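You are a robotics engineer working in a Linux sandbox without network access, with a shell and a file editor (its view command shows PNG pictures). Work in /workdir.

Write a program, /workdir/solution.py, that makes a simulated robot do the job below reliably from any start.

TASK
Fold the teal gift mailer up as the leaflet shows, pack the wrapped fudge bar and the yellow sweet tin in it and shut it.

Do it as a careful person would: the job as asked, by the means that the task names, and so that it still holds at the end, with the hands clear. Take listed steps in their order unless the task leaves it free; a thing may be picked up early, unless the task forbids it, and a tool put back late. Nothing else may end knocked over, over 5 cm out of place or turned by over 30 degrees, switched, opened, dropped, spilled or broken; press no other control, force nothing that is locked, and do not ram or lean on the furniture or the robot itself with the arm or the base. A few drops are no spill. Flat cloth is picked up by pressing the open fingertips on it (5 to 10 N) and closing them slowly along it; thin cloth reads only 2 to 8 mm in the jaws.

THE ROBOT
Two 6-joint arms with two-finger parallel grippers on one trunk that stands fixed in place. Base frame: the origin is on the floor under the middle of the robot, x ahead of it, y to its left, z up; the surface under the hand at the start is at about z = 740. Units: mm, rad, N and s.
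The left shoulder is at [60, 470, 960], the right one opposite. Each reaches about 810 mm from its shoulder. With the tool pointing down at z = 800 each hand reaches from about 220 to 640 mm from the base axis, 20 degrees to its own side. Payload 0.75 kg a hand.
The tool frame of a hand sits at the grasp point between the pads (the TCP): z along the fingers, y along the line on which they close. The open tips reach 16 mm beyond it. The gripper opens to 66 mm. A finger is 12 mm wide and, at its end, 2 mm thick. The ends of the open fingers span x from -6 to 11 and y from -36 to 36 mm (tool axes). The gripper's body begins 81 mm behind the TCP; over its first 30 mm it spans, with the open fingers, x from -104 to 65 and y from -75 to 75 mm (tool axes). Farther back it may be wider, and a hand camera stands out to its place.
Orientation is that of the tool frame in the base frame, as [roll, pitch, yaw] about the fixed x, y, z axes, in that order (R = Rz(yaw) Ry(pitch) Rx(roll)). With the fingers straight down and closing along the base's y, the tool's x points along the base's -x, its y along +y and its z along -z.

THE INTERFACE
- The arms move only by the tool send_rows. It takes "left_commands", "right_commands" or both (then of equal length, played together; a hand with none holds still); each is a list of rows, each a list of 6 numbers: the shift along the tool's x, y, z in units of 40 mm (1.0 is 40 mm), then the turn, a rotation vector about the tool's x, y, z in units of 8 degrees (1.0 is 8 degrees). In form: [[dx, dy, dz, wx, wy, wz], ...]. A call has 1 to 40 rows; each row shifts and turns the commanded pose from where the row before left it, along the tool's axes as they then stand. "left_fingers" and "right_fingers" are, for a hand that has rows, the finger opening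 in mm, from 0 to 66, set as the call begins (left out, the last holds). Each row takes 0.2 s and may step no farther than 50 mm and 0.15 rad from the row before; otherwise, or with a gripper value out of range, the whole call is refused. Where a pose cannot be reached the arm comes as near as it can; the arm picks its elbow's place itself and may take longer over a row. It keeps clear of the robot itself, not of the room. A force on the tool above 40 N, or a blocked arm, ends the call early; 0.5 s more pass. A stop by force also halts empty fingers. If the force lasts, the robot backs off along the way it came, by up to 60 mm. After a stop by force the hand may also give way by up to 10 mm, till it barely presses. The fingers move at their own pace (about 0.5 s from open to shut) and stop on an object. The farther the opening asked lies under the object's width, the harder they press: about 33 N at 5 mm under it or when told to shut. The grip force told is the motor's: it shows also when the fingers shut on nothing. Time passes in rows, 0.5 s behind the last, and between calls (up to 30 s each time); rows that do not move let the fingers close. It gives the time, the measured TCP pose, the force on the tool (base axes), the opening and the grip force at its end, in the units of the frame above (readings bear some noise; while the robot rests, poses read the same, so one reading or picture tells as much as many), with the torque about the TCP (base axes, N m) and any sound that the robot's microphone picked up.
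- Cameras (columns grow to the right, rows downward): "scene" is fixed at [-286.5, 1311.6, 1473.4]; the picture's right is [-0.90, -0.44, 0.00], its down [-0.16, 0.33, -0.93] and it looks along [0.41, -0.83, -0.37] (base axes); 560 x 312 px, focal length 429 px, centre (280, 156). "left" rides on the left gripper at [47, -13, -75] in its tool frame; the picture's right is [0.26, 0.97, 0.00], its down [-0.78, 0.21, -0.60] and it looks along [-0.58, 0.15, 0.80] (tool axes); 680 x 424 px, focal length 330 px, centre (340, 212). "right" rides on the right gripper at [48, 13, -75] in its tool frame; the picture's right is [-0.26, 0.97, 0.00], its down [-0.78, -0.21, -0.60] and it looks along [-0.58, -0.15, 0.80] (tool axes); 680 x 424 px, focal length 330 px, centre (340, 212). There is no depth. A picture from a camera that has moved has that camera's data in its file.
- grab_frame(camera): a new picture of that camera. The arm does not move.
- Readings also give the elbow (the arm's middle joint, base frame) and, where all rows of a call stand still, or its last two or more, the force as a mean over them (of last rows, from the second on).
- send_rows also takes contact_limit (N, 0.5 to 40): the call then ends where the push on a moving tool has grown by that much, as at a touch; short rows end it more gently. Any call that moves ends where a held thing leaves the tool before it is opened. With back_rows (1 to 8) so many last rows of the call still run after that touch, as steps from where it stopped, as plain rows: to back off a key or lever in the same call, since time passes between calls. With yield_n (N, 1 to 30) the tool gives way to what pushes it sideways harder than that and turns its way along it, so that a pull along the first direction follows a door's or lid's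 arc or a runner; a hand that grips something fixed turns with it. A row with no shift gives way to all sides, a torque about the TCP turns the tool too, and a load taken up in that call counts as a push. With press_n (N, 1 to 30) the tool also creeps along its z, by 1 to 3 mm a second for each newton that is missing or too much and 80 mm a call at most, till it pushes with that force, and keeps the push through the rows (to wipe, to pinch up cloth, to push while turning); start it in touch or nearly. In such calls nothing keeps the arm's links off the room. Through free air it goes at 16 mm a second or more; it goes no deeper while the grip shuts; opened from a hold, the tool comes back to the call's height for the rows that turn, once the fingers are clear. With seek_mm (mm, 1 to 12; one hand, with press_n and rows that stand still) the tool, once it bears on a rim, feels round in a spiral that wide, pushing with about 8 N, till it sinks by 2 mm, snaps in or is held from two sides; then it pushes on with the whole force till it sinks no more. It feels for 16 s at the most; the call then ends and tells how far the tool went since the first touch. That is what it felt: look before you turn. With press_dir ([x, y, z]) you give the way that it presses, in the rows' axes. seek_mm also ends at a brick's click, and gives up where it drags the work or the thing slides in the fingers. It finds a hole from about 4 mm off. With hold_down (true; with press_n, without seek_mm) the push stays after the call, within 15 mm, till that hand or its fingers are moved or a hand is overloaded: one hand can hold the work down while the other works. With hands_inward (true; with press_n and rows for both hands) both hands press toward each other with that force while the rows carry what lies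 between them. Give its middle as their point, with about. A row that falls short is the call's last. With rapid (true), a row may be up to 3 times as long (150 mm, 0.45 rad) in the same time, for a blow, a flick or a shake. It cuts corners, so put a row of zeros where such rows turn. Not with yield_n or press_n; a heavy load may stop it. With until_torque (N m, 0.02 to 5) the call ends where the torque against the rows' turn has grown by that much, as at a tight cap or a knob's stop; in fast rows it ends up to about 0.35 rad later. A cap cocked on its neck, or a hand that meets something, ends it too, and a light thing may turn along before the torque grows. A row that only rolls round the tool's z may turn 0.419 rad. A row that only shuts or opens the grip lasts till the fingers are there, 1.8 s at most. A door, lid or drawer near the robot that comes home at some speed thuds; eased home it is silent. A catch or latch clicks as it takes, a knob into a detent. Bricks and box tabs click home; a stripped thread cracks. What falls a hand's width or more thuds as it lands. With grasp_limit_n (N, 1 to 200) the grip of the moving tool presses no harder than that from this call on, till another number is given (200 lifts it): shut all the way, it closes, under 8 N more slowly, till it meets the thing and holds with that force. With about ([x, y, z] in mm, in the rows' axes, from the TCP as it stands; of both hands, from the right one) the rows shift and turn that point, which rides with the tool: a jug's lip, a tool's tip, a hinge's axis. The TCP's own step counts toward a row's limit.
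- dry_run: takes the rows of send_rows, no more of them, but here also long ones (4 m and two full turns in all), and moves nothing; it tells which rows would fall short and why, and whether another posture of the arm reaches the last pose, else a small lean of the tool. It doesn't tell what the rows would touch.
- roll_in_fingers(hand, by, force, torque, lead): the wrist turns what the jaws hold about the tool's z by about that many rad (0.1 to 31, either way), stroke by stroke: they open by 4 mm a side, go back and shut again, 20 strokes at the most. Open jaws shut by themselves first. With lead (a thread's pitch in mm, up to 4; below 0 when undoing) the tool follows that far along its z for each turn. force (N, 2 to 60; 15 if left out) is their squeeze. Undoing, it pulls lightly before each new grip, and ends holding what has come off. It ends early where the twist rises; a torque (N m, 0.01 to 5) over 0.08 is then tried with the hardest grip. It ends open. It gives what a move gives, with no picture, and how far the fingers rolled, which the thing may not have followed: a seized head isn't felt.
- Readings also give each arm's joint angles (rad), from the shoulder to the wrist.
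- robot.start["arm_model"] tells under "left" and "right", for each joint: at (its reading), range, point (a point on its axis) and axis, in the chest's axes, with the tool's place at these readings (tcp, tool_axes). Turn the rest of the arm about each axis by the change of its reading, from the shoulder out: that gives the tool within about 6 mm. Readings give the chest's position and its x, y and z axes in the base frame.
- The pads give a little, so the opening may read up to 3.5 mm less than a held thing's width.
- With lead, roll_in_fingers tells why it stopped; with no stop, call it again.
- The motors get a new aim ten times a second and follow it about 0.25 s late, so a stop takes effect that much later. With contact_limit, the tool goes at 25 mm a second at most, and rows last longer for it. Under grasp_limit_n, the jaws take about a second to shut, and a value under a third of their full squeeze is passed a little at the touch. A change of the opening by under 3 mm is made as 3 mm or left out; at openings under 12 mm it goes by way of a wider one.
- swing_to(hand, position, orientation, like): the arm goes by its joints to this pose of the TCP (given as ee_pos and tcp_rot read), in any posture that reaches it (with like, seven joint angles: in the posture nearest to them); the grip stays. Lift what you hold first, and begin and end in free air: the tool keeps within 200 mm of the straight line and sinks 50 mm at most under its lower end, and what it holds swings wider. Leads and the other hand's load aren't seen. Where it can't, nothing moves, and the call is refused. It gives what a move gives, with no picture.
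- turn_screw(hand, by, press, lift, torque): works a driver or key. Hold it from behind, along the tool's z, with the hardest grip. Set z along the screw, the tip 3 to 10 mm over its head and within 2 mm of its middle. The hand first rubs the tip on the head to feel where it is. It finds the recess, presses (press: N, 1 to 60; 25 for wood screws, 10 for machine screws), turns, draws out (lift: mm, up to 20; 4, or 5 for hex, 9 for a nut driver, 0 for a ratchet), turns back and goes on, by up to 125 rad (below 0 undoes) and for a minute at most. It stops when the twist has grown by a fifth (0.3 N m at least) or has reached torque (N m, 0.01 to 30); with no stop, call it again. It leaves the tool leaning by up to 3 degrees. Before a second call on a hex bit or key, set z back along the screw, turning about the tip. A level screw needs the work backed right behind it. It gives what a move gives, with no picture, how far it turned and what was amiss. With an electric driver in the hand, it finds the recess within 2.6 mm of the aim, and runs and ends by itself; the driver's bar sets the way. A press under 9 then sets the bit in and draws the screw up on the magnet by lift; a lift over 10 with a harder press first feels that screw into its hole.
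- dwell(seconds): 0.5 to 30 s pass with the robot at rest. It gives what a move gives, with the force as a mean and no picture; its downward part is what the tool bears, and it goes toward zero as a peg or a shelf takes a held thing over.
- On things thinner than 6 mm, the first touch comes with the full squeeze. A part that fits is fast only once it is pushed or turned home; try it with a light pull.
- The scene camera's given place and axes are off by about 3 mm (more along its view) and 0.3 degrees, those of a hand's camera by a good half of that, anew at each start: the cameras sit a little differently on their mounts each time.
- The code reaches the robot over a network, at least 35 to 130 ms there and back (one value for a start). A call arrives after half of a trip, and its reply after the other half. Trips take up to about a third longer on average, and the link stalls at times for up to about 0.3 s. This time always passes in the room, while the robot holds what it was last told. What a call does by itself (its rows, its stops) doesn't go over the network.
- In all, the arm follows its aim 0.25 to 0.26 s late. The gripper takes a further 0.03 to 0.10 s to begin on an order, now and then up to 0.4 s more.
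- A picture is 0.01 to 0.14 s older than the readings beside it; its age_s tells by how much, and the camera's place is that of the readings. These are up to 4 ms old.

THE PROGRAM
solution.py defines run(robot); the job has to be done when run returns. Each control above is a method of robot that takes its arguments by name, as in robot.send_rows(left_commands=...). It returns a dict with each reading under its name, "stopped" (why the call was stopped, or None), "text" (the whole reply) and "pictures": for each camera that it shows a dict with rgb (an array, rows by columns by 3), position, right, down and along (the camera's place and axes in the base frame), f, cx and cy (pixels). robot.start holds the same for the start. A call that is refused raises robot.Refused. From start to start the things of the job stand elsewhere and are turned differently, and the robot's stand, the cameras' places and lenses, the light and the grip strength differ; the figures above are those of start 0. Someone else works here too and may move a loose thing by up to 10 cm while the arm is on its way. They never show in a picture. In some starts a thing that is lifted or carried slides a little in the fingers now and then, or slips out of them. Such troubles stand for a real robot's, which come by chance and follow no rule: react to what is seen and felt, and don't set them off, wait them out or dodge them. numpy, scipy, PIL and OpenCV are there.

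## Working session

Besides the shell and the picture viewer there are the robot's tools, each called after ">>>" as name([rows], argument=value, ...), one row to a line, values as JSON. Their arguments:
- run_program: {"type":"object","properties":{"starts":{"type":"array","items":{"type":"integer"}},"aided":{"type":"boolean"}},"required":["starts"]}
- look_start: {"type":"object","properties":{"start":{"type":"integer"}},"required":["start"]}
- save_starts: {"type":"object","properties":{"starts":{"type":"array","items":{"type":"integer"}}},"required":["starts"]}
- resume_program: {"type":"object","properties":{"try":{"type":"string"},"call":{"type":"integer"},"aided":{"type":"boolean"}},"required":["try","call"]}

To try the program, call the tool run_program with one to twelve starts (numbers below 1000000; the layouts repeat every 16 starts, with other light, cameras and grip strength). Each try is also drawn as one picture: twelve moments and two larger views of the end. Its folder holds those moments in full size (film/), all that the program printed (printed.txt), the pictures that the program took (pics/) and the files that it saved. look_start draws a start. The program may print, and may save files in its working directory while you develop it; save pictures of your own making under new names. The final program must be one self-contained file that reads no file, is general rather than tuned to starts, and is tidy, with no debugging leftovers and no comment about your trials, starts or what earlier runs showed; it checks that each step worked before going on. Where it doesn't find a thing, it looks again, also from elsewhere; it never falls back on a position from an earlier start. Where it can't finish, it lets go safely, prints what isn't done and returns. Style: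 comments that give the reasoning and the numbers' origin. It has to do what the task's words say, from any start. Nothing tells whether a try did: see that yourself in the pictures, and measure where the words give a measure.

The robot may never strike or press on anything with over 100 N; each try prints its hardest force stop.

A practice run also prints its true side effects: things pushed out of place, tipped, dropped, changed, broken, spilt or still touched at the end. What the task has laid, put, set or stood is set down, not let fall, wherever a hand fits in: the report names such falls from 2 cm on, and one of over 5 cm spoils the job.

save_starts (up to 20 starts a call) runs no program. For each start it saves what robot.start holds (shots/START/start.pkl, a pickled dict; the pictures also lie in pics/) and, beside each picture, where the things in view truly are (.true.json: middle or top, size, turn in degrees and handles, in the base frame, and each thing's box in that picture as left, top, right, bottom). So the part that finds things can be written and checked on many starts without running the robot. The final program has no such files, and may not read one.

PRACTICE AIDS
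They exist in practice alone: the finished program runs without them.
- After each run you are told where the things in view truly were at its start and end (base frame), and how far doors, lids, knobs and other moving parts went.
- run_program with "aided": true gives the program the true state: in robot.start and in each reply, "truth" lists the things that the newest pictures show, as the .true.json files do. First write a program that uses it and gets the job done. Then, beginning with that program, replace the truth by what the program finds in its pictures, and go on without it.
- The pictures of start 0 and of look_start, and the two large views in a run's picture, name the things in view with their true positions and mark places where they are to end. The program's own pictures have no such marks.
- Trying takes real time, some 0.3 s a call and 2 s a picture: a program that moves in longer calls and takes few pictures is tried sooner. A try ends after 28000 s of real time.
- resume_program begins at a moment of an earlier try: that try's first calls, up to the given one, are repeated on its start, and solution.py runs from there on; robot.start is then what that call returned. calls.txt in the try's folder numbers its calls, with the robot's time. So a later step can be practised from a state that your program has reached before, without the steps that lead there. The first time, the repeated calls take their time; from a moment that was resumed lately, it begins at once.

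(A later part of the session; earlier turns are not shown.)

```bash
cd /workdir; ls; ls bak | tail -5; wc -l src/*.py; cat src/l_close.py
```

```text
bak
build.py
exp
m.sh
pics
runs
shots
solution.py
src
start0
tools
v
064
src1
src_028
src_1748
src_1845
   167 src/a_base.py
   242 src/b_motion.py
   222 src/c_blank.py
   107 src/d_survey.py
   195 src/dev.py
    78 src/e_model.py
   171 src/f_route.py
   251 src/g_sight.py
   129 src/h_things.py
   340 src/k_work.py
   188 src/l_close.py
   198 src/m_job.py
  2288 total


# ---------------------------------------------------------------- packing and shutting

def across(hand, box, pitch, tilt):
    """Tool axes with the jaws across the lid's crease, pitched to the front and tilted to the hand's own side."""
    return box.pose.R @ ry(-pitch) @ rz(90 * hand.side) @ DOWN @ ry(tilt)


def from_side(hand, box, name, radius, along, tilt, off=-CARD / 2):
    """Fingers astride the lid or the tuck flap, reaching in from the hand's side."""
    pitch = box.angles["back"] - 90 + box.angles["lid"] + (box.angles["tuck"] if name == "tuck" else 0)
    return Pose(box.on(name, radius, hand.side * along, off), across(hand, box, pitch, tilt))


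def open_lid(rig, hand):
    """Bend the upright lid back by 65 degrees between loose jaws; it springs back to about 27."""
    def pose(angle):
        return from_side(hand, rig.box.folded({"lid": angle}), "lid", 80, 62, 75)

    first = rig.box.angles["lid"]
    travel(rig, {hand: backed(pose(first), 85)}, {hand: 50})
    rig.move({hand: pose(first)}, 100, free=True)
    rig.move({hand: [pose(a) for a in steps(first, -65)]}, 80, {hand: 10}, rest=1)
    rig.move({hand: [pose(a) for a in steps(-65, -35)] + [backed(pose(-35), 85)]}, 90, {hand: 50})


def pack(rig, name, edge, y, lean, gap, along):
    """Set a thing down in the mailer, lengthwise, leaning on one lower edge so that the hand clears the wall or lid.

    That edge comes to (edge, y), gap over the floor. The thing is held so far along from its middle.
    """
    hand, box, width = rig.left, rig.box, THINGS[name][0]
    grip = pick(rig, name, [Pose((-along, 0, 6), DOWN)])
    thing = box.pose @ Pose((edge, y, CARD + gap), ry(-lean)) @ Pose((np.sign(lean) * width / 2, 0, 0), rz(-90))
    goal, back = thing @ grip, box.pose.R[:, 0]
    # 76 mm clears the walls, which are 64 high
    rig.move({hand: [hand.goal().moved(UP * 76), goal.moved(UP * 76 - back * 10)]}, 120, free=True)
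    check_held(hand, name)
    rig.place({hand: goal.moved(UP * 66)}, 80)
    check_held(hand, name)
    rig.move({hand: goal}, 50, rest=1)
    rig.things[name] = thing
    loose = goal.moved(-back * np.sign(lean) * 2)
    rig.move({hand: loose}, 20, {hand: width + 8}, rest=2, grasp_limit_n=200)
    rig.move({hand: [loose.moved(UP * 30 - back * lean / 4), loose.moved(UP * 100 - back * 15)]}, 60)


def at_wing(hand, box, out, ahead=34.4):
    """Open jaws at the lid's side edge, the front fingertip so far outside the wing's crease and ahead of the lid."""
    return from_side(hand, box, "lid", 58, WING + out, 75, 33 - ahead)


def at_tuck(hand, box):
    return from_side(hand, box, "tuck", 36, 52, 78)


def pinch_tuck(rig, hand, opening):
    travel(rig, {hand: backed(at_tuck(hand, rig.box), 95)}, {hand: opening})
    rig.place({hand: at_tuck(hand, rig.box)}, 100, within=2)
    pinch(rig, hand, "tuck flap")


def take_lid(rig, hand):
    """Pinch the lid from the side and stand it upright; once that side's wing is folded, hold it by the tuck flap."""
    box = rig.box
    if box.angles["wing", hand.side] < 30:
        travel(rig, {hand: at_wing(hand, box, 68)}, {hand: 66})
        rig.place({hand: at_wing(hand, box, -25)}, 100, within=2)
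        pinch(rig, hand, "lid")
        rig.move({hand: [at_wing(hand, box.folded({"lid": a}), -25) for a in steps(box.angles["lid"], 2)]}, 60, rest=1)
    else:
        pinch_tuck(rig, hand, 20)             # opened wider, the lower finger would meet the wing
    hand.holds = hand.goal()


def drop_lid(rig, hand):
    """If the hand holds the lid, it lets go and draws out along its fingers."""
    if hand.holds:
        hand.holds = None
        rig.grip({hand: 20}, 2)
        rig.move({hand: backed(hand.goal(), 95)}, 100)


def fold_tuck(rig, hand):
    """Fold the pinched tuck flap to 145 degrees and let go; it springs back to about 75."""
    def pose(tuck):
        return at_tuck(hand, rig.box.folded({"tuck": tuck}))

    rig.move({hand: [pose(a) for a in steps(rig.box.angles["tuck"], 145)]}, 100)
    rig.move({hand: [pose(a) for a in steps(145, 83)]}, 120)
    rig.move({hand: [pose(83), backed(pose(83), 95)]}, 80, {hand: 30})


def fold_wing(rig, hand):
    """Push a wing round with the front finger, then pinch it flat on the lid; let go at once, it stands at 91 degrees."""
    box, angles = rig.box, (-15, 15, 35, 55, 75, 100, 128)
    travel(rig, {hand: at_wing(hand, box, 68, -22)}, {hand: 66})
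    rig.place({hand: at_wing(hand, box, 36, -22)}, 80, within=2)
    # The fingertip has to stay on the outer half of the 51 mm wing: farther in it jams, farther out it slips off.
    # So the arm goes round in short arcs and leads each by as much as it gave way in the last.
    for first, last in zip(angles, angles[1:]):
        lead = -hand.error()
        rig.move({hand: [at_wing(hand, box, 37 * cosd(a), 37 * sind(a) + 3).moved(lead) for a in steps(first, last)]}, 50)
    rig.move({hand: at_wing(hand, box, -25)}, 30, {hand: 0}, rest=4)
    rig.grip({hand: 66}, 2)
    rig.move({hand: at_wing(hand, box, 68)}, 100)


def pin_side(rig, hand):
    """Bear on a side wall's top with the upper fingertip, outside the wing's way.

    That leaves only 3 mm to spare either way. So the lower fingertip first nudges the wall, by 5 mm, and
    the jaws' opening sets the upper one 6 mm in from its face.
    """
    box = rig.box
    R, lower = stacked(box.pose.yaw() + hand.side * 90, 70, 0)
    start, nudged_in, down = (finger_at(box.pose @ (0, hand.side * y, z), R, -lower, 18)
                              for y, z in ((97, 71), (SIDE - 10, 71), (SIDE - 10, 64)))
    travel(rig, {hand: start.moved(UP * 30 + (start.p - nudged_in.p))}, {hand: 18})
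    rig.place({hand: start}, 80)
    rig.move({hand: [nudged_in, down, hand.loaded(down, -UP * 21)]}, 25)
    if hand.tip().p[2] < down.p[2] - 7:
        raise Failed("the finger slid off the side wall")
    rig.box = Mailer(box.pose @ Pose((0, -hand.side * 5, 0), np.eye(3)), box.angles)


def reopen(rig, hand):
    """Bend a half-shut lid back by its tuck flap, so that it springs upright, and fold the flap anew."""
    pin_side(rig, rig.other(hand))
    pinch_tuck(rig, hand, 26)
    lids = np.r_[steps(rig.box.angles["lid"], -50), steps(-50, -5)]
    rig.move({hand: [at_tuck(hand, rig.box.folded({"lid": a})) for a in lids]}, 80)
    rig.box = rig.box.folded({"lid": -5})
    fold_tuck(rig, hand)
    let_go(rig, [rig.other(hand)], 70)


def shut(rig, hand):
    """Swing the lid down while the other hand pins a side wall.

    The tuck flap passes inside the front wall only if it is folded by over 106 degrees, so from 37 to 77
    degrees of the lid the jaws go astride both and keep it at 119.
    """
    holder = rig.other(hand)
    pin_side(rig, holder)
    box, along = rig.box, holder.side * 25    # near the holder, so that the push does not turn the mailer round it

    def axes(lid, pitch):
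        return across(hand, box, pitch, np.interp(lid, (0, 55), (40, 0))) @ rz(180)

    def astride(lid):
        # toward the end the front finger moves up the flap, out of the front wall's way
        on_tuck, on_lid = np.interp(lid, (63, 77), (33, 20)), np.interp(lid, (63, 77), (38, 46))
        folded = box.folded({"lid": lid, "tuck": 119})
        front, back = folded.on("tuck", on_tuck, along), folded.on("lid", LID - on_lid, along)
        span = box.pose.R.T @ (back - front)
        return Pose((front + back) / 2, axes(lid, np.degrees(np.arctan2(span[2], span[0])))), np.linalg.norm(span)

    def behind(lid, radius, pitch, opening=66):
        return finger_at(box.folded({"lid": lid}).on("lid", radius, along), axes(lid, pitch), hand.side, opening)

    # The rear finger brings the lid forward, pitched so that the front one passes over the tuck flap.
    lids = np.linspace(min(box.angles["lid"] - 8, 25), 35, 10)
    way = [behind(a, np.interp(a, (0, 17, 35), (88, 82, 66)), np.interp(a, (0, 17, 35), (-38, -35, -18))) for a in lids]
    travel(rig, {hand: backed(way[0], 70)}, {hand: 66})
    rig.place({hand: way[0]}, 80, within=2)
    rig.move({hand: way}, 50)
    pose, opening = astride(37)
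    rig.move({hand: pose}, 60, {hand: opening}, rest=2)
    # It halts on the way, so that the arm's lag does not cut the curve where the flap goes in.
    for a, b in (37, 55), (55, 63), (63, 72), (72, 77):
        rig.move({hand: [astride(lid)[0] for lid in steps(a, b)]}, 50, rest=1)
    # The rear finger pushes on alone. The jaws open by degrees, so that it keeps the lid down meanwhile.
    keys = [(77, 58, 12, 48), (79, 62, -3, 48), (84, 66, -8, 56), (90, 66, -10, 64)]
    for a, b in zip(keys, keys[1:]):
        rig.move({hand: [behind(*key) for key in np.linspace(a, b, 4)[1:]]}, 50, {hand: b[3]}, rest=1)
    rig.move({hand: hand.loaded(behind(91, *keys[-1][1:]), -UP * 10)}, 30, rest=2)
    let_go(rig, [hand], 70)
    let_go(rig, [holder], 70)


def press_lid(rig, hand):
    """Press the lid's front edge down, so that the tuck flap is all the way in."""
    home = Pose(rig.box.folded({"lid": 90}).on("lid", LID - 11.5), across(hand, rig.box, 0, 0) @ rz(180))
    travel(rig, {rig.other(hand): parked(rig.other(hand)), hand: home.moved(UP * 45)}, {hand: 0})
    rig.move({hand: [home, hand.loaded(home, -UP * 14)]}, 30, rest=2)
    let_go(rig, [hand], 70)
```

```bash
cd /workdir; cat src/m_job.py; cat exp/s2.py; cat build.py
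```

```text
# ---------------------------------------------------------------- the job
# The places given for the mailer are those where, by the arm model, the working hands reach all their poses.

def until(rig, what, actions, hand, expected, good, tries=5):
    """Do a step's actions and look at the outcome with a hand's camera, till the panels' angles are good."""
    for _ in range(tries):
        ended = attempt(rig, *actions)
        if good(inspect(rig, hand, expected, likely=ended)):
            return
    raise Failed(what + " did not work")


def both(name, angle):
    return {(name, side): angle for side in (1, -1)}


def stands_at(box, goal, shift, turn):
    return box.pose.gap(goal)[0] < shift and np.degrees(box.pose.gap(goal)[1]) < turn


def to_site(rig, site, shift, turn):
    """Slide the blank to a site, unless it is within so many mm and degrees of it."""
    left, right = rig.hands
    for _ in range(10):
        yaw, flat_yet = rig.box.pose.yaw(), rig.box.angles["back"] < 15
        if stands_at(rig.box, site, shift, turn if flat_yet else 180):      # turning it takes a hand on the flat lid
            return
        if rig.box.pose.gap(site)[0] > 45 or not flat_yet:
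            attempt(rig, lambda: slide(rig, flat(*site.p[:2], yaw), {right: (30 if flat_yet else -10, 0)}, 15))
        elif yaw < 0:                         # in two goes, so that each hand stays on its own side
            attempt(rig, lambda: slide(rig, flat(412, -55, 30), {left: (0, 150), right: (0, -150)}))
        else:
            attempt(rig, lambda: slide(rig, site, {left: (90, 110), right: (-90, -110)}))
        inspect(rig, right)
    raise Failed("the blank could not be brought to its place")


def hold_at(rig, hand, goal):
    """Hold the mailer by its front wall and carry it to a goal, unless it is held there already."""
    other = rig.other(hand)
    for _ in range(5):
        for holder in rig.hands:
            if holder.holds and not (holder is hand and grips_front(hand, rig.box)):
                drop_front(rig, holder)
        if hand.holds and stands_at(rig.box, goal, 25, 8):
            return
        if not hand.holds:
            inspect(rig, hand)
            attempt(rig, lambda: take_front(rig, hand))
        if hand.holds:
            travel(rig, {other: parked(other)})
            if not attempt(rig, lambda: carry_box(rig, hand, goal)):
                hand.holds = hand.tip()
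            inspect(rig, other)
    raise Failed("the mailer could not be held by its front wall")


def raise_walls(rig):
    """Leaflet step 2, with the lid toward the left hand. A flat panel is first bent, so that a finger gets under it."""
    left, right = rig.hands
    site = flat(412, -46, 76)

    def at_site():
        to_site(rig, site, 32, 10)

    inspect(rig, right)
    to_site(rig, site, 10, 5)
    until(rig, "bending the tuck flap", [at_site, lambda: curl(rig, left, "tuck", 54.3, 32)],
          left, {"tuck": 15}, lambda a: a["tuck"] > 9, tries=7)
    until(rig, "raising the back wall", [at_site, lambda: raise_back(rig)],
          right, {"back": 52, "lid": 1}, lambda a: a["back"] > 35)
    # only at its thumb notch is the front wall narrow enough for the jaws
    until(rig, "bending the front wall",
          [lambda: to_site(rig, flat(404, -60, 76), 27, 10), lambda: curl(rig, right, "front", 52, 27)],
          right, {"front": 12}, lambda a: a["front"] > 7, tries=7)
    until(rig, "creasing the back wall", [at_site, lambda: crease_back(rig)],
          right, {"back": 86, "lid": 1, **both("back ear", -14)}, lambda a: a["back"] > 83.5)
    until(rig, "raising the front wall", [lambda: to_site(rig, site, 60, 10), lambda: raise_front(rig)],
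          right, {"front": 84, **both("front ear", -13)}, lambda a: a["front"] > 75)


def fold_ears(rig):
    """Leaflet step 3. An ear that is in by 72 degrees is pushed the rest of the way by its side wall."""
    for hand, place in (rig.left, flat(405, -20, 0)), (rig.right, flat(411, 92, 0)):
        for wall in ("front", "back"):
            ear = (wall + " ear", hand.side)
            until(rig, "folding the %s %s" % (hand.name, ear[0]),
                  [lambda: hold_at(rig, rig.other(hand), place), lambda: fold_ear(rig, hand, wall)],
                  hand, {ear: 80}, lambda a: a[ear] > 72)
    until(rig, "standing the back wall up", [lambda: stand_back(rig, rig.right)],
          rig.right, {"back": 85, "lid": 1}, lambda a: a["back"] > 77)


def fold_side(rig, hand, raising, rolling):
    """Leaflet steps 4 and 5 for one side, with the mailer at a place for each."""
    holder = rig.other(hand)
    outer, top, inner, *ears = ((name, hand.side) for name in ("outer", "top", "inner", "front ear", "back ear"))
    locked = {outer: 90, top: 87, inner: 93, "front": 89, "back": 89}

    def lock():
        if rig.box.angles["inner", holder.side] < 45:      # till one side is locked, the back wall creeps outward
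            stand_back(rig, hand)
        roll_side(rig, hand)
        lock_side(rig, hand)
        press_top(rig, hand)

    until(rig, "raising the %s wall" % hand.name, [lambda: hold_at(rig, holder, raising), lambda: raise_side(rig, hand)],
          hand, {outer: 45, top: 14, inner: 2}, lambda a: a[outer] > 35)
    # a wall whose tabs are not in their slots springs open again
    until(rig, "locking the %s wall" % hand.name, [lambda: hold_at(rig, holder, rolling), lock],
          hand, locked, lambda a: a[outer] > 83 and a[top] + a[inner] > 160)
    rig.box = rig.box.folded({**locked, **dict.fromkeys(ears, 89)})       # the ears are out of sight now


def fold_sides(rig):
    fold_side(rig, rig.right, flat(411, 92, 0), flat(390, 0, 0))
    fold_side(rig, rig.left, flat(400, -20, 0), flat(400, -20, 0))


def pack_things(rig):
    """The lid is bent back out of the hand's way; the tin goes to the back, the bar in front of it."""
    left, right = rig.hands
    until(rig, "opening the lid", [lambda: hold_at(rig, right, flat(368, 95, -6)), lambda: open_lid(rig, left)],
          left, {"lid": -27}, lambda a: a["lid"] < -20)
    if right.holds:
        drop_front(rig, right)
    inspect(rig, left)
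    # The tin lies to the right and the bar is held left of its middle, so its rear finger comes down beside
    # the tin. The bar is let go 4 mm over the floor, so that nothing presses on it.
    for name, how in ("tin", (4, -24, 20, 1, 0)), ("fudge bar", (-4, 11, -9, 4, 11)):
        for _ in range(6):
            attempt(rig, lambda: pack(rig, name, *how))
            inspect(rig, left)
            if on_floor(rig.box, find_thing(rig, name)):
                break
        else:
            raise Failed("the %s could not be packed" % name)


def shut_lid(rig):
    """Leaflet steps 6 and 7. One hand holds the lid while the other folds a flap of it."""
    left, right = rig.hands

    def hold_lid(hand):
        if not (hand.holds and grips_card(hand)):
            drop_lid(rig, hand)
            inspect(rig, hand)
            take_lid(rig, hand)
            drop_lid(rig, rig.other(hand))
            inspect(rig, rig.other(hand), {"lid": 2})

    def fold_wings():
        try:
            for hand in rig.hands:
                if rig.box.angles["wing", hand.side] <= 80:
                    hold_lid(rig.other(hand))
                    fold_wing(rig, hand)
                    inspect(rig, hand, {("wing", hand.side): 91})
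        finally:
            drop_lid(rig, left)
            drop_lid(rig, right)

    def make_ready():
        """After a miss the lid hangs half shut, and a flap may be bent out."""
        if rig.box.angles["lid"] > 15:
            reopen(rig, left)
            inspect(rig, left, {"lid": -5, "tuck": 75, **both("wing", 91)})
            fold_wings()

    until(rig, "folding the tuck flap",
          [lambda: hold_lid(right), lambda: pinch_tuck(rig, left, 50), lambda: fold_tuck(rig, left)],
          left, {"tuck": 75}, lambda a: a["tuck"] > 60)
    # from 80 degrees on, the wings' slanted edges guide them in between the side walls
    until(rig, "folding the wings", [fold_wings],
          left, {"lid": -5, **both("wing", 91)}, lambda a: min(a["wing", 1], a["wing", -1]) > 80)
    until(rig, "shutting the lid", [make_ready, lambda: shut(rig, left)],
          left, {"lid": 88, "tuck": 90}, lambda a: a["lid"] > 70)
    until(rig, "pressing the lid home", [lambda: press_lid(rig, left)],
          left, {"lid": 91, "tuck": 88}, lambda a: a["lid"] > 86)


STAGES = [("finding the blank", survey), ("making room", clear_table), ("front and back wall", raise_walls),
          ("ears", fold_ears), ("side walls", fold_sides), ("packing", pack_things), ("shutting the lid", shut_lid)]


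def run(robot):
    rig, todo = Rig(robot), list(STAGES)
    try:
        while todo:
            todo[0][1](rig)
            todo.pop(0)
        print("The mailer is folded, packed and shut.")
    except (Failed, robot.Refused) as trouble:
        print("Stopped, as %s. Not done: %s." % (trouble, "; ".join(name for name, _ in todo)))
        withdraw(rig, rig.hands)
    attempt(rig, lambda: park(rig))
OFF=[(-15,2),None,(9,0)]
@hook(G,'pin_side')
def _pin(old, rig, hand):
    d=OFF.pop(0) if OFF else None
    if d: rig.box = Mailer(rig.box.pose @ Pose((*d, 0), np.eye(3)), rig.box.angles)
    old(rig, hand)
def experiment(rig, first=0):
    job(rig, first)
    dwell(rig, 10); say(rig, 'end'); print('done', {k: round(v) for k, v in angles(rig.robot.truth).items()})
#!/usr/bin/env python3
"""build.py exp.py [run mark]: solution.py = library + harness + experiment"""
import sys,glob,pickle,base64
src=''.join(open(f).read() for f in sorted(glob.glob('/workdir/src/[a-z]_*.py')))
if sys.argv[1]=='final':
    open('/workdir/solution.py','w').write(src); compile(src,'s','exec'); sys.exit()
state=''
if len(sys.argv)>2:
    d=glob.glob('/workdir/runs/'+sys.argv[2]+'*')[0]
    st=pickle.load(open(d+'/states.pkl','rb'))[sys.argv[3]]; state=base64.b64encode(pickle.dumps(st)).decode(); print('resume',d.split('/')[-1],st['n'])
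open('/workdir/solution.py','w').write(src+open('/workdir/src/dev.py').read()+'STATE=%r\n'%state+open(sys.argv[1]).read())
compile(open('/workdir/solution.py').read(),'s','exec')
```

```bash
cd /workdir; cat src/dev.py; cat src/b_motion.py
```

```text
# ======== development harness
import pickle, copy, os
MOCK = False
CHEAT = False
LOG = []
def note(*a): LOG.append(' '.join(str(x) for x in a))
np.set_printoptions(suppress=True, linewidth=200, precision=1)
SHORT = {'front wall':'FW','back wall':'BW','lid':'LID','tuck flap':'TF','outer wall':'O','wall top':'T','inner wall':'I','front ear':'FE','back ear':'BE','lid wing':'W'}
ORDER = 'FW BW LID TF lO lT lI lFE lBE lW rO rT rI rFE rBE rW'.split()
class Spy:
    """counts calls, keeps the state after each for resuming, logs the truth"""
    def __init__(s, robot, n=0):
        s.robot, s.start, s.Refused, s.n, s.states, s.rig, s.truth, s.log, s.pics = robot, robot.start, robot.Refused, n, {}, None, robot.start.get('truth'), [], []
    def __getattr__(s, name):
        f = getattr(s.robot, name)
        def call(**k):
            r = f(**k); s.n += 1
            if r.get('truth'): s.truth = r['truth']
            if r.get('stopped'): note('   STOP', s.n, r['stopped'][:150])
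            for line in r['text'].splitlines():
                if any(w in line for w in ('sound', 'heard', 'short', 'click', 'thud', 'micro')): note('   ', s.n, line[:200])
            s.log.append((s.n, name, dict({a: b for a, b in r.items() if a not in ('pictures', 'text')}, cmd={h.name: (h.command.p, h.command.R, h.aim.copy(), h.way.copy(), h.sag.copy()) for h in s.rig.hands})))
            return r
        return call
def angles(truth):
    out = {}
    for t in truth or []:
        if 'now' in t:
            n = t['name'].replace('teal gift mailer ', ''); p = ''
            if n.startswith(('left', 'right')): p, n = n[0], n.split(' ', 1)[1]
            out[p + SHORT[n]] = t['now']
    return out
def true_box(truth):
    m = [t for t in truth or [] if t['name'] == 'teal gift mailer']
    return m[0] if m else None
def say(rig, tag='', box=None, hands=()):
    s = rig.robot; a = angles(s.truth); m = true_box(s.truth)
    line = '%d %s' % (s.n, tag)
    for h in hands: line += ' %s%s e%s' % (h.name[0], (box.inv() @ h.tip().p).round().astype(int), (box.R.T @ h.error()).round().astype(int))
    seen = s.__dict__.setdefault('seen', {}); new = [k for k in ORDER if k in a and abs(a[k] - seen.get(k, 0)) > 1]; seen.update({k: a[k] for k in new})
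    line += ' | ' + ' '.join('%s %.0f' % (k, a[k]) for k in new)
    if m: line += ' | %d,%d,%d' % (m['centre'][0], m['centre'][1], m['yaw'] + 90) + (' tilt %s' % m['tilt'] if m['tilt'] else '')
    note(line)
KEYS = {'FW':'front','BW':'back','LID':'lid','TF':'tuck'}
for _p,_s in (('l',1),('r',-1)):
    for _k,_n in (('O','outer'),('T','top'),('I','inner'),('FE','front ear'),('BE','back ear'),('W','wing')): KEYS[_p+_k]=(_n,_s)
ALONG = {'front ear':-84,'back ear':84,'wing':166}
def short(n):
    n = n.replace('teal gift mailer ', ''); p = ''
    if n.startswith(('left', 'right')): p, n = n[0], n.split(' ', 1)[1]
    return p + SHORT[n]
def true_mailer(truth, last):
    """the true mailer in the true base frame"""
    m = last.folded({KEYS[k]: v for k, v in angles(truth).items()}); m.pose = flat(0,0,0); A=[];B=[]
    known = {KEYS[k] for k in angles(truth)} | {'floor'}
    for t in truth:
        if t['name']=='teal gift mailer': A.append((0,0)); B.append(t['centre'][:2]); yaw=t['yaw']+90
        elif 'pivot' in t:
            n=KEYS[short(t['name'])]; p=PANELS[n][0]; ok=True
            while p: ok&=p in known; p=PANELS[p][0]
            if ok: A.append(m.on(n,0,ALONG.get(n[0],0),-CARD/2)[:2]); B.append(t['pivot'][:2])
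    if len(A)<3: return None
    A,B=np.array(A,float),np.array(B,float); a,b=A-A.mean(0),B-B.mean(0)
    yaw=np.degrees(np.arctan2((a[:,0]*b[:,1]-a[:,1]*b[:,0]).sum(),(a*b).sum()))
    m.pose=flat(*(B.mean(0)-rz(yaw)[:2,:2]@A.mean(0)),yaw); return m
def gauge(rig, pose):
    m = not MOCK and rig.robot.truth and true_mailer(rig.robot.truth, Mailer(pose))
    rig.right.gauge = pose @ m.pose.inv() if m else Pose((0,0,0), np.eye(3))
    note('gauge', rig.right.gauge.p.round(1), round(rig.right.gauge.yaw(), 1))
def true_thing(rig, word):
    for log in rig.robot.log[::-1]+[(0,0,rig.robot.start)]:
        for t in log[2].get('truth') or []:
            if word.split()[0] in t['name']: return rig.right.gauge @ flat(*t['centre'][:2], t['yaw'])
DONE = dict(first=0, done=[])
def skipped(rig, what): return what in DONE['done']
def mark(rig, name, **extra):
    s = rig.robot; DONE['first'] = extra.get('first', DONE['first']); DONE['done'] = DONE['done'] + [name]; extra = dict(DONE)
    s.states[name] = copy.deepcopy(dict(n=s.n, hands=[{k: (dict(v.__dict__) if isinstance(v, (Pose, Chain)) else v) for k, v in h.__dict__.items()} for h in rig.hands], extra=dict(extra, box=rig.box, things=rig.things)))
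    note('mark', name, s.n)
def plain(x):
    if isinstance(x, Pose): return {'__pose__': (x.p, x.R)}
    if isinstance(x, Hand): return x.name
    if isinstance(x, Mailer): return {'__mailer__': (plain(x.pose), x.angles)}
    if isinstance(x, dict): return {k: plain(v) for k, v in x.items()}
    if isinstance(x, (list, tuple)): return type(x)(plain(v) for v in x)
    return x
def unplain(x):
    if isinstance(x, dict) and '__mailer__' in x: return Mailer(unplain(x['__mailer__'][0]), x['__mailer__'][1])
    if isinstance(x, dict): return Pose(*x['__pose__']) if '__pose__' in x else {k: unplain(v) for k, v in x.items()}
    if isinstance(x, (list, tuple)): return type(x)(unplain(v) for v in x)
    return x
def restore(robot, st):
    rig = Rig.__new__(Rig); rig.robot = Spy(robot, st['n']); hs = []
    for d in st['hands']:
        h = Hand.__new__(Hand)
        for k, v in d.items():
            if k == 'chain': c = Chain.__new__(Chain); c.__dict__.update(v); v = c
            elif isinstance(v, dict) and set(v) == {'p', 'R'}: v = Pose(v['p'], v['R'])
            setattr(h, k, v)
        hs.append(h)
    rig.left, rig.right = rig.hands = tuple(hs); rig.clicks = 0; extra = dict(st['extra']); rig.box = extra.pop('box', None); rig.things = extra.pop('things', {}); DONE['done'] = extra.pop('done', [])
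    return rig, extra
final_run = run
def run(robot):
    import traceback, base64
    if STATE: rig, extra = restore(robot, unplain(pickle.loads(base64.b64decode(STATE))))
    else: rig, extra = Rig(Spy(robot)), {}
    rig.robot.rig = NOW['rig'] = rig
    try: experiment(rig, **extra)
    except Failed as e: note('FAILED', e, [(f.name, f.lineno) for f in traceback.extract_tb(e.__traceback__)][-5:]); print(LOG[-1])
    except Exception: note(traceback.format_exc()[-1500:]); print(LOG[-1][-300:])
    print('tries', sum(l.startswith('==') for l in LOG), 'trouble', sum('TROUBLE' in l for l in LOG))
    open('log.txt', 'w').write('\n'.join(LOG) + '\n')
    pickle.dump(plain(SIGHTS), open('sights.pkl', 'wb'))
    pickle.dump(plain(rig.robot.states), open('states.pkl', 'wb'))
    pickle.dump((rig.robot.log, rig.robot.pics), open('log.pkl', 'wb'))
def dwell(rig, s):
    if not MOCK: rig.take(rig.robot.dwell(seconds=s))
def things(rig, box):
    if MOCK: return
    for t in rig.robot.truth or []:
        if 'fudge' in t['name'] or 'tin' in t['name']:
            p = box.pose.inv() @ rig.right.gauge @ Pose(t['centre'], rz(t['yaw'])); note('     ', t['name'][-3:], p.p.round(), round(p.yaw()), t.get('tilt'))
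SIGHTS = []
def keep(v):
    if not hasattr(v, 'kept'): v.kept = dict(png=cv2.imencode('.png', v.pic['rgb'])[1], lens={k: v.pic[k] for k in ('f','cx','cy')}, camera=(v.camera.p, v.camera.R), hidden=cv2.imencode('.png', v.hidden)[1])
    return v.kept
def seen(rig, views, guesses, spread, x, wrong, sure):
    if MOCK: return
    m = rig.robot.truth and true_mailer(rig.robot.truth, mailer_of(x)); t = None
    names = ['x','y','yaw'] + [{v: k for k, v in KEYS.items()}[n] for n in HINGES]
    if m:
        m.pose = rig.right.gauge @ m.pose; t = state_of(m)
    SIGHTS.append(dict(n=rig.robot.n, views=[keep(v) for v in views], guesses=guesses, spread=spread, x=x, truth=t, known=list(angles(rig.robot.truth))))
    note(rig.robot.n, 'seen', len(views), '%.3f' % wrong, ' '.join('%s %.0f' % (names[k], x[k]) + ('(%+.0f)' % (x[k]-t[k]) if m and (k < 3 or names[k] in SIGHTS[-1]['known']) else '') + ('?' if sure[k] > 5 else '') for k in range(19) if k < 3 or spread[k] > 5 or (m and abs(x[k]-t[k]) > 4)))
def noted(rig, view, found):
    if MOCK: return
    SIGHTS.append(dict(n=rig.robot.n, views=[keep(view)], found=found, true={w: true_thing(rig, w) for w in THINGS} if rig.robot.truth else None))
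    for k, p in found.items():
        t = rig.robot.truth and true_thing(rig, k)
        note(rig.robot.n, 'spot', k, p.p[:2].round(), round(p.yaw()), *([(p.p - t.p)[:2].round(1), round((p.yaw() - t.yaw() + 90) % 180 - 90)] if t else []))
    if not found: note(rig.robot.n, 'spot none')

# ---- hooks round the program's own functions
import sys
NOW = {}
def hook(owner, name):
    def wrap(f):
        old = owner[name] if isinstance(owner, dict) else getattr(owner, name)
        new = lambda *a, **k: f(old, *a, **k)
        owner.__setitem__(name, new) if isinstance(owner, dict) else setattr(owner, name, new)
        return f
    return wrap
G = globals()
@hook(Rig, 'move')
def _move(old, rig, paths, *a, **k):
    f = sys._getframe(2); names = []
    while f: names.append((f.f_code.co_name, f.f_lineno - f.f_code.co_firstlineno)); f = f.f_back
    names = [n for n in names if n[0] not in ('<lambda>', '_move', 'grip')]
    try: return old(rig, paths, *a, **k)
    finally:
        if names[0][0] != 'travel' or angles(rig.robot.truth) and any(abs(v - rig.robot.__dict__.get('seen', {}).get(n, 0)) > 3 for n, v in angles(rig.robot.truth).items()):
            who = names[0] if names[0][0] not in ('place', 'press', 'let_go', 'pinch', 'travel') else (names[1][0] + '.' + names[0][0], names[1][1])
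            say(rig, '%s:%d' % who + ''.join(' o%.1f' % h.opening for h in paths if 0.5 < h.opening < 65), rig.box.pose if rig.box else flat(0, 0, 0), list(paths))
@hook(Failed, '__init__')
def _failed(old, self, what): note('TROUBLE', what); old(self, what)
@hook(G, 'until')
def _until(old, rig, what, actions, *a, **k):
    if skipped(rig, what): return
    old(rig, what, [lambda: note('==', what)] + actions, *a, **k); mark(rig, what)
@hook(G, 'fit_mailer')
def _fit(old, views, guesses, spread):
    wrong, x, doubt = old(views, guesses, spread); seen(NOW['rig'], views, guesses, spread, x, wrong, np.sqrt(np.diag(doubt))); return wrong, x, doubt
@hook(G, 'take_view')
def _view(old, rig, hand): NOW['view'] = old(rig, hand); return NOW['view']
@hook(G, 'spot_things')
def _spot(old, rig, hand): found = old(rig, hand); noted(rig, NOW['view'], found); return found
@hook(G, 'calibrate')
def _cal(old, hands, views): out = old(hands, views); note('calibration', len(views), round(out[1], 1)); return out
@hook(G, 'pack')
def _pack(old, rig, *a):
    try: old(rig, *a)
    finally: things(rig, rig.box)
@hook(G, 'to_site')
def _site(old, rig, site, shift, turn):
    if shift != 10 or not skipped(rig, 'bending the tuck flap'): old(rig, site, shift, turn)
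def job(rig, first=0, last=99):
    for i, (name, stage) in enumerate(STAGES):
        if first <= i <= last:
            if i: mark(rig, str(i), first=i)
            G[stage.__name__](rig)
            if not i: gauge(rig, rig.box.pose)
    travel(rig, {hand: parked(hand) for hand in rig.hands if not hand.holds})


# ---------------------------------------------------------------- moving the arms

STIFFNESS = vec(90, 265, 240, 40, 95, 20)     # N m/rad of each joint: reported torque over its lag


class Hand:
    """One arm: its calibration, its commanded pose and its soft joints.

    All poses outside this class are true poses of the fingertips' middle (TIP).
    """

    def __init__(self, start, name):
        self.name, self.side = name, 1 if name == "left" else -1
        self.chain = Chain(start, name)
        self.zero = np.zeros(6)              # true joint angle minus its reading
        self.shift = np.zeros(3)             # error of the arm's foot
        # the joints' range less a margin, and off the stretched elbow and the straight wrist
        low, high = self.chain.range.T
        self.easy = np.maximum(low + 0.1, vec(-9, -9, 0.6, -9, 0.35, -9)), high - 0.1
        self.q = self.chain.at.copy()
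        self.read(start)
        self.command = self.reading
        pic = start["pictures"][name]
        self.lens = dict(f=pic["f"], cx=pic["cx"], cy=pic["cy"], size=pic["rgb"].shape[:2])
        self.mount0 = self.reading.inv() @ camera_pose(pic)
        self.mount = self.mount0             # camera in the tool frame
        # A joint rests short of its command by sag + friction, both growing with its
        # load (rad, and rad per N m): typical lags in free air, refined in learn().
        self.sag, self.sag_load = np.zeros(6), vec(0, -2.3, -3.0, -8.0, -4.0, 0) / 1000
        self.friction = vec(5.0, 3.0, 2.0, 3.0, 2.0, 5.0) / 1000
        self.friction_load = vec(0, 1.2, 1.4, 0, 0, 0) / 1000
        self.way = np.zeros(6)               # the side of its friction each joint stands on
        self.aim = self.q.copy()             # the joint readings last aimed at
        self.sent = []                       # command and aim after each row of the last call
        self.holds = None                    # its unloaded pose while it grips the mailer

    def read(self, reply):
        n = self.name
        axes = Rotation.from_euler("xyz", reply[n + "_tcp_rot"]).as_matrix()
        self.reading = Pose(reply[n + "_ee_pos"], axes)
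        self.q = self.chain.ik(self.reading, np.array(reply[n + "_joint angles"])[JOINTS])[0]
        self.opening, self.grip_force = reply[n + "_opening"], reply[n + "_grip_force"]
        self.force = np.array(reply[n + "_ft_force"])

    def tool(self, q=None):
        return self.chain.fk((self.q if q is None else q) + self.zero).moved(self.shift)

    def tip(self, q=None):
        tool = self.tool(q)
        return Pose(tool @ TIP, tool.R)

    def goal(self):
        return self.tip(self.aim)

    def camera(self, q=None):
        return self.tool(q) @ self.mount

    def joints_for(self, tip, near):
        q, err = self.chain.ik(Pose(tip @ -TIP - self.shift, tip.R), near + self.zero)
        return q - self.zero, err

    def solve(self, tip):
        """Joint readings for a pose, in the usual posture: elbow up, wrist bent downward."""
        wrist = tip @ (0, 0, -216) - self.chain.point[1]       # the arm model's wrist lies 200 behind the TCP
        waist = -self.side * np.arctan2(wrist[1], wrist[0])
        seed = vec(waist, 0.4, 1.2, 0, 1.5, 0)
        start = self.chain.fk(seed)
        roll = (start.R.T @ tip.R)[:2, 0]
        seed[5] = np.arctan2(roll[1], roll[0]) * np.sign(start.R[:, 2] @ self.chain.links(seed)[2][5])
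        q, err = self.joints_for(tip, seed)
        if abs(q[5]) > 2.8:                  # at the end of the roll: the other way round
            q, err = min((q, err), self.joints_for(tip, q * (1, 1, 1, 1, 1, -1)), key=lambda found: found[1])
        return q, err

    def reaches(self, tip):
        q, err = self.solve(tip)
        return err < 0.5 and (self.easy[0] < q).all() and (q < self.easy[1]).all()

    def loaded(self, tip, force, point=None):
        """Where to send the fingertips so that, held up at tip, they push with this force (at a point)."""
        q = self.joints_for(tip, self.aim)[0]
        _, points, axes = self.chain.links(q + self.zero)
        levers = ((tip.p if point is None else point) - self.shift - points) / 1000
        return self.tip(q + np.cross(axes, levers) @ force / STIFFNESS)

    def lag(self, q):
        """How far each joint's command has to lead it: for its sag, and either way for its friction."""
        load = self.chain.gravity(q)
        return self.sag + self.sag_load * load, self.friction + self.friction_load * np.abs(load)

    def joint_path(self, path):
        qs = [self.aim]
        for pose in path:
            q, err = self.joints_for(pose, qs[-1])
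            if err > 3:
                raise Failed("the %s hand cannot reach %s" % (self.name, np.round(pose.p)))
            qs.append(q)
        return qs[1:]

    def rows(self, qs):
        """Rows that take the arm through a list of joint readings, leading each joint by its lag."""
        rows, self.sent = [], []
        for q in qs:
            # the lead changes sides over 2 mrad of travel, so that a resting joint is not shaken
            self.way = np.clip(self.way + (q - self.aim) / 0.001, -1, 1)
            sag, friction = self.lag(q)
            step = self.command.inv() @ self.chain.fk(q + sag + self.way * friction)
            turn = rotvec(step.R)
            # a row may step 50 mm and 0.15 rad, in units of 40 mm and 8 degrees
            scale = min(1, 48 / max(np.linalg.norm(step.p), 1e-6), 0.145 / max(np.linalg.norm(turn), 1e-6))
            rows.append([float(v) for v in np.r_[step.p / 40, turn / np.radians(8)] * scale])
            self.command, self.aim = self.command @ Pose(step.p * scale, rot(turn * scale)), q
            self.sent.append((self.command, q))
        return rows

    def learn(self):
        """After a move through free air, the part of a joint's lag that friction cannot explain is sag."""
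        if np.abs(self.aim - self.q).max() < 0.15 and np.linalg.norm(self.force) < 18:     # friction reads up to 15 N
            friction = self.lag(self.q)[1]
            lead = self.way * friction + np.clip(self.aim - self.q, -0.02, 0.02)
            self.way = np.clip(lead / friction, -1, 1)
            self.sag += 0.7 * (lead - self.way * friction)

    def error(self):
        return self.tip().p - self.goal().p


def camera_pose(pic):
    axes = np.array([pic["right"], pic["down"], pic["along"]]).T
    return Pose(pic["position"], Rotation.from_matrix(axes).as_matrix())


def efforts(hand, keys):
    """Running length of a list of key poses, in mm; a radian of the tool or of a joint counts as 250."""
    q, out = hand.aim, [0.0]
    for a, b in zip(keys, keys[1:]):
        new = hand.joints_for(b, q)[0]
        shift, turn = a.gap(b)
        out.append(out[-1] + max(shift, 250 * turn, 250 * np.abs(new - q).max(), 1e-3))
        q = new
    return np.array(out)


def sample(keys, effort, count):
    """count poses along a list of key poses, evenly spaced in effort, without the first."""
    out = []
    for e in np.linspace(0, effort[-1], count + 1)[1:]:
        i = min(np.searchsorted(effort, e), len(keys) - 1)
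        out.append(keys[i - 1].toward(keys[i], (e - effort[i - 1]) / (effort[i] - effort[i - 1])))
    return out


class Rig:
    """Both arms and the cameras."""

    def __init__(self, robot):
        self.robot = robot
        self.left, self.right = Hand(robot.start, "left"), Hand(robot.start, "right")
        self.hands = (self.left, self.right)
        self.clicks = 0                      # heard so far
        self.box = None                      # the mailer, as last seen or folded
        self.things = {}                     # where the fudge bar and the tin were last seen

    def other(self, hand):
        return self.left if hand is self.right else self.right

    def take(self, reply):
        self.clicks += reply["text"].count("click")
        for hand in self.hands:
            hand.read(reply)
        return reply

    def move(self, paths, speed=150, fingers=None, free=False, rest=0, **options):
        """Take hands along their key poses ({hand: [pose, ...]}), together, at speed mm/s.

        With free, the hands touch nothing, so what they lag by is learned as sag. rest adds so many still rows.
        """
        keys = {h: [h.goal()] + ([p] if isinstance(p, Pose) else list(p)) for h, p in paths.items()}
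        effort = {h: efforts(h, ks) for h, ks in keys.items()}
        count = int(np.ceil(max(e[-1] for e in effort.values()) / (0.2 * speed)))      # a row takes 0.2 s
        poses = {h: sample(ks, effort[h], count) + [ks[-1]] * rest for h, ks in keys.items()}
        todo, slips = count + rest, 0
        while todo > 0:
            joints = {h: h.joint_path(p[-todo:][:40]) for h, p in poses.items()}      # 40 rows fit in a call
            args = {h.name + "_commands": h.rows(qs) for h, qs in joints.items()}
            args.update({h.name + "_fingers": float(w) for h, w in (fingers or {}).items()})
            reply = self.take(self.robot.send_rows(**args, **options))
            stop, short = reply["stopped"], re.search(r"(\w+) hand out of reach.*?row (\d+)", reply["text"])
            if short and not stop:
                # That row was the call's last, and the hand's command is where it got to.
                for hand in poses:
                    hand.command, hand.aim = hand.sent[int(short[2]) - 1]
                    if hand.name == short[1]:
                        hand.command, hand.aim = hand.chain.fk(hand.q + hand.lag(hand.q)[0]), hand.q.copy()
                raise Failed("the %s hand fell short" % short[1])
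            if not stop:
                todo -= 40
                continue
            # After any stop the robot takes the measured poses of both hands as their commands.
            for hand in self.hands:
                poses.setdefault(hand, [hand.goal()] * todo)
                hand.command, hand.aim, hand.way = hand.reading, hand.q.copy(), np.zeros(6)
            # Card that slides out of half-shut jaws is no reason to halt; callers check what they carry.
            slips += 1
            if "left the tool" not in stop or slips > 3:
                raise Failed("the move was stopped by a force")
            todo = max(todo - int(re.search(r"\d+", stop).group()) + 1, 1)
        for hand in paths if free else ():
            hand.learn()

    def place(self, paths, speed=150, fingers=None, within=1.2):
        """Move through free air and end within so many mm of the goal."""
        sag = {h: h.sag.copy() for h in paths}
        self.move(paths, speed, fingers, free=True, rest=1)
        for _ in range(3):
            off = {h: np.linalg.norm(h.error()) for h in paths if np.linalg.norm(h.error()) > within}
            if not off:
                break
            goals = {h: h.goal() for h in off}
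            for hand in off:
                hand.aim = hand.q.copy()
            self.move(goals, 40, free=True)
            # a hand that gets no nearer is not sagging: it is held up by something
            if any(np.linalg.norm(h.error()) > max(7, 0.7 * off[h]) for h in off):
                for hand in paths:
                    hand.sag = sag[hand]
                raise Failed("a hand was held up on its way")

    def grip(self, fingers, rows, **options):
        self.move({h: h.goal() for h in fingers}, fingers=fingers, rest=rows - 1, **options)

    def dwell(self, seconds):
        self.take(self.robot.dwell(seconds=seconds))

    def look(self, hand):
        """A picture from a hand's camera, with the joint readings it was taken at."""
        pic = dict(self.robot.grab_frame(camera=hand.name)["pictures"][hand.name])
        reading = camera_pose(pic) @ hand.mount0.inv()
        pic.update(hand.lens, hand=hand, q=hand.chain.ik(reading, hand.q)[0], opening=hand.opening)
        return pic
```

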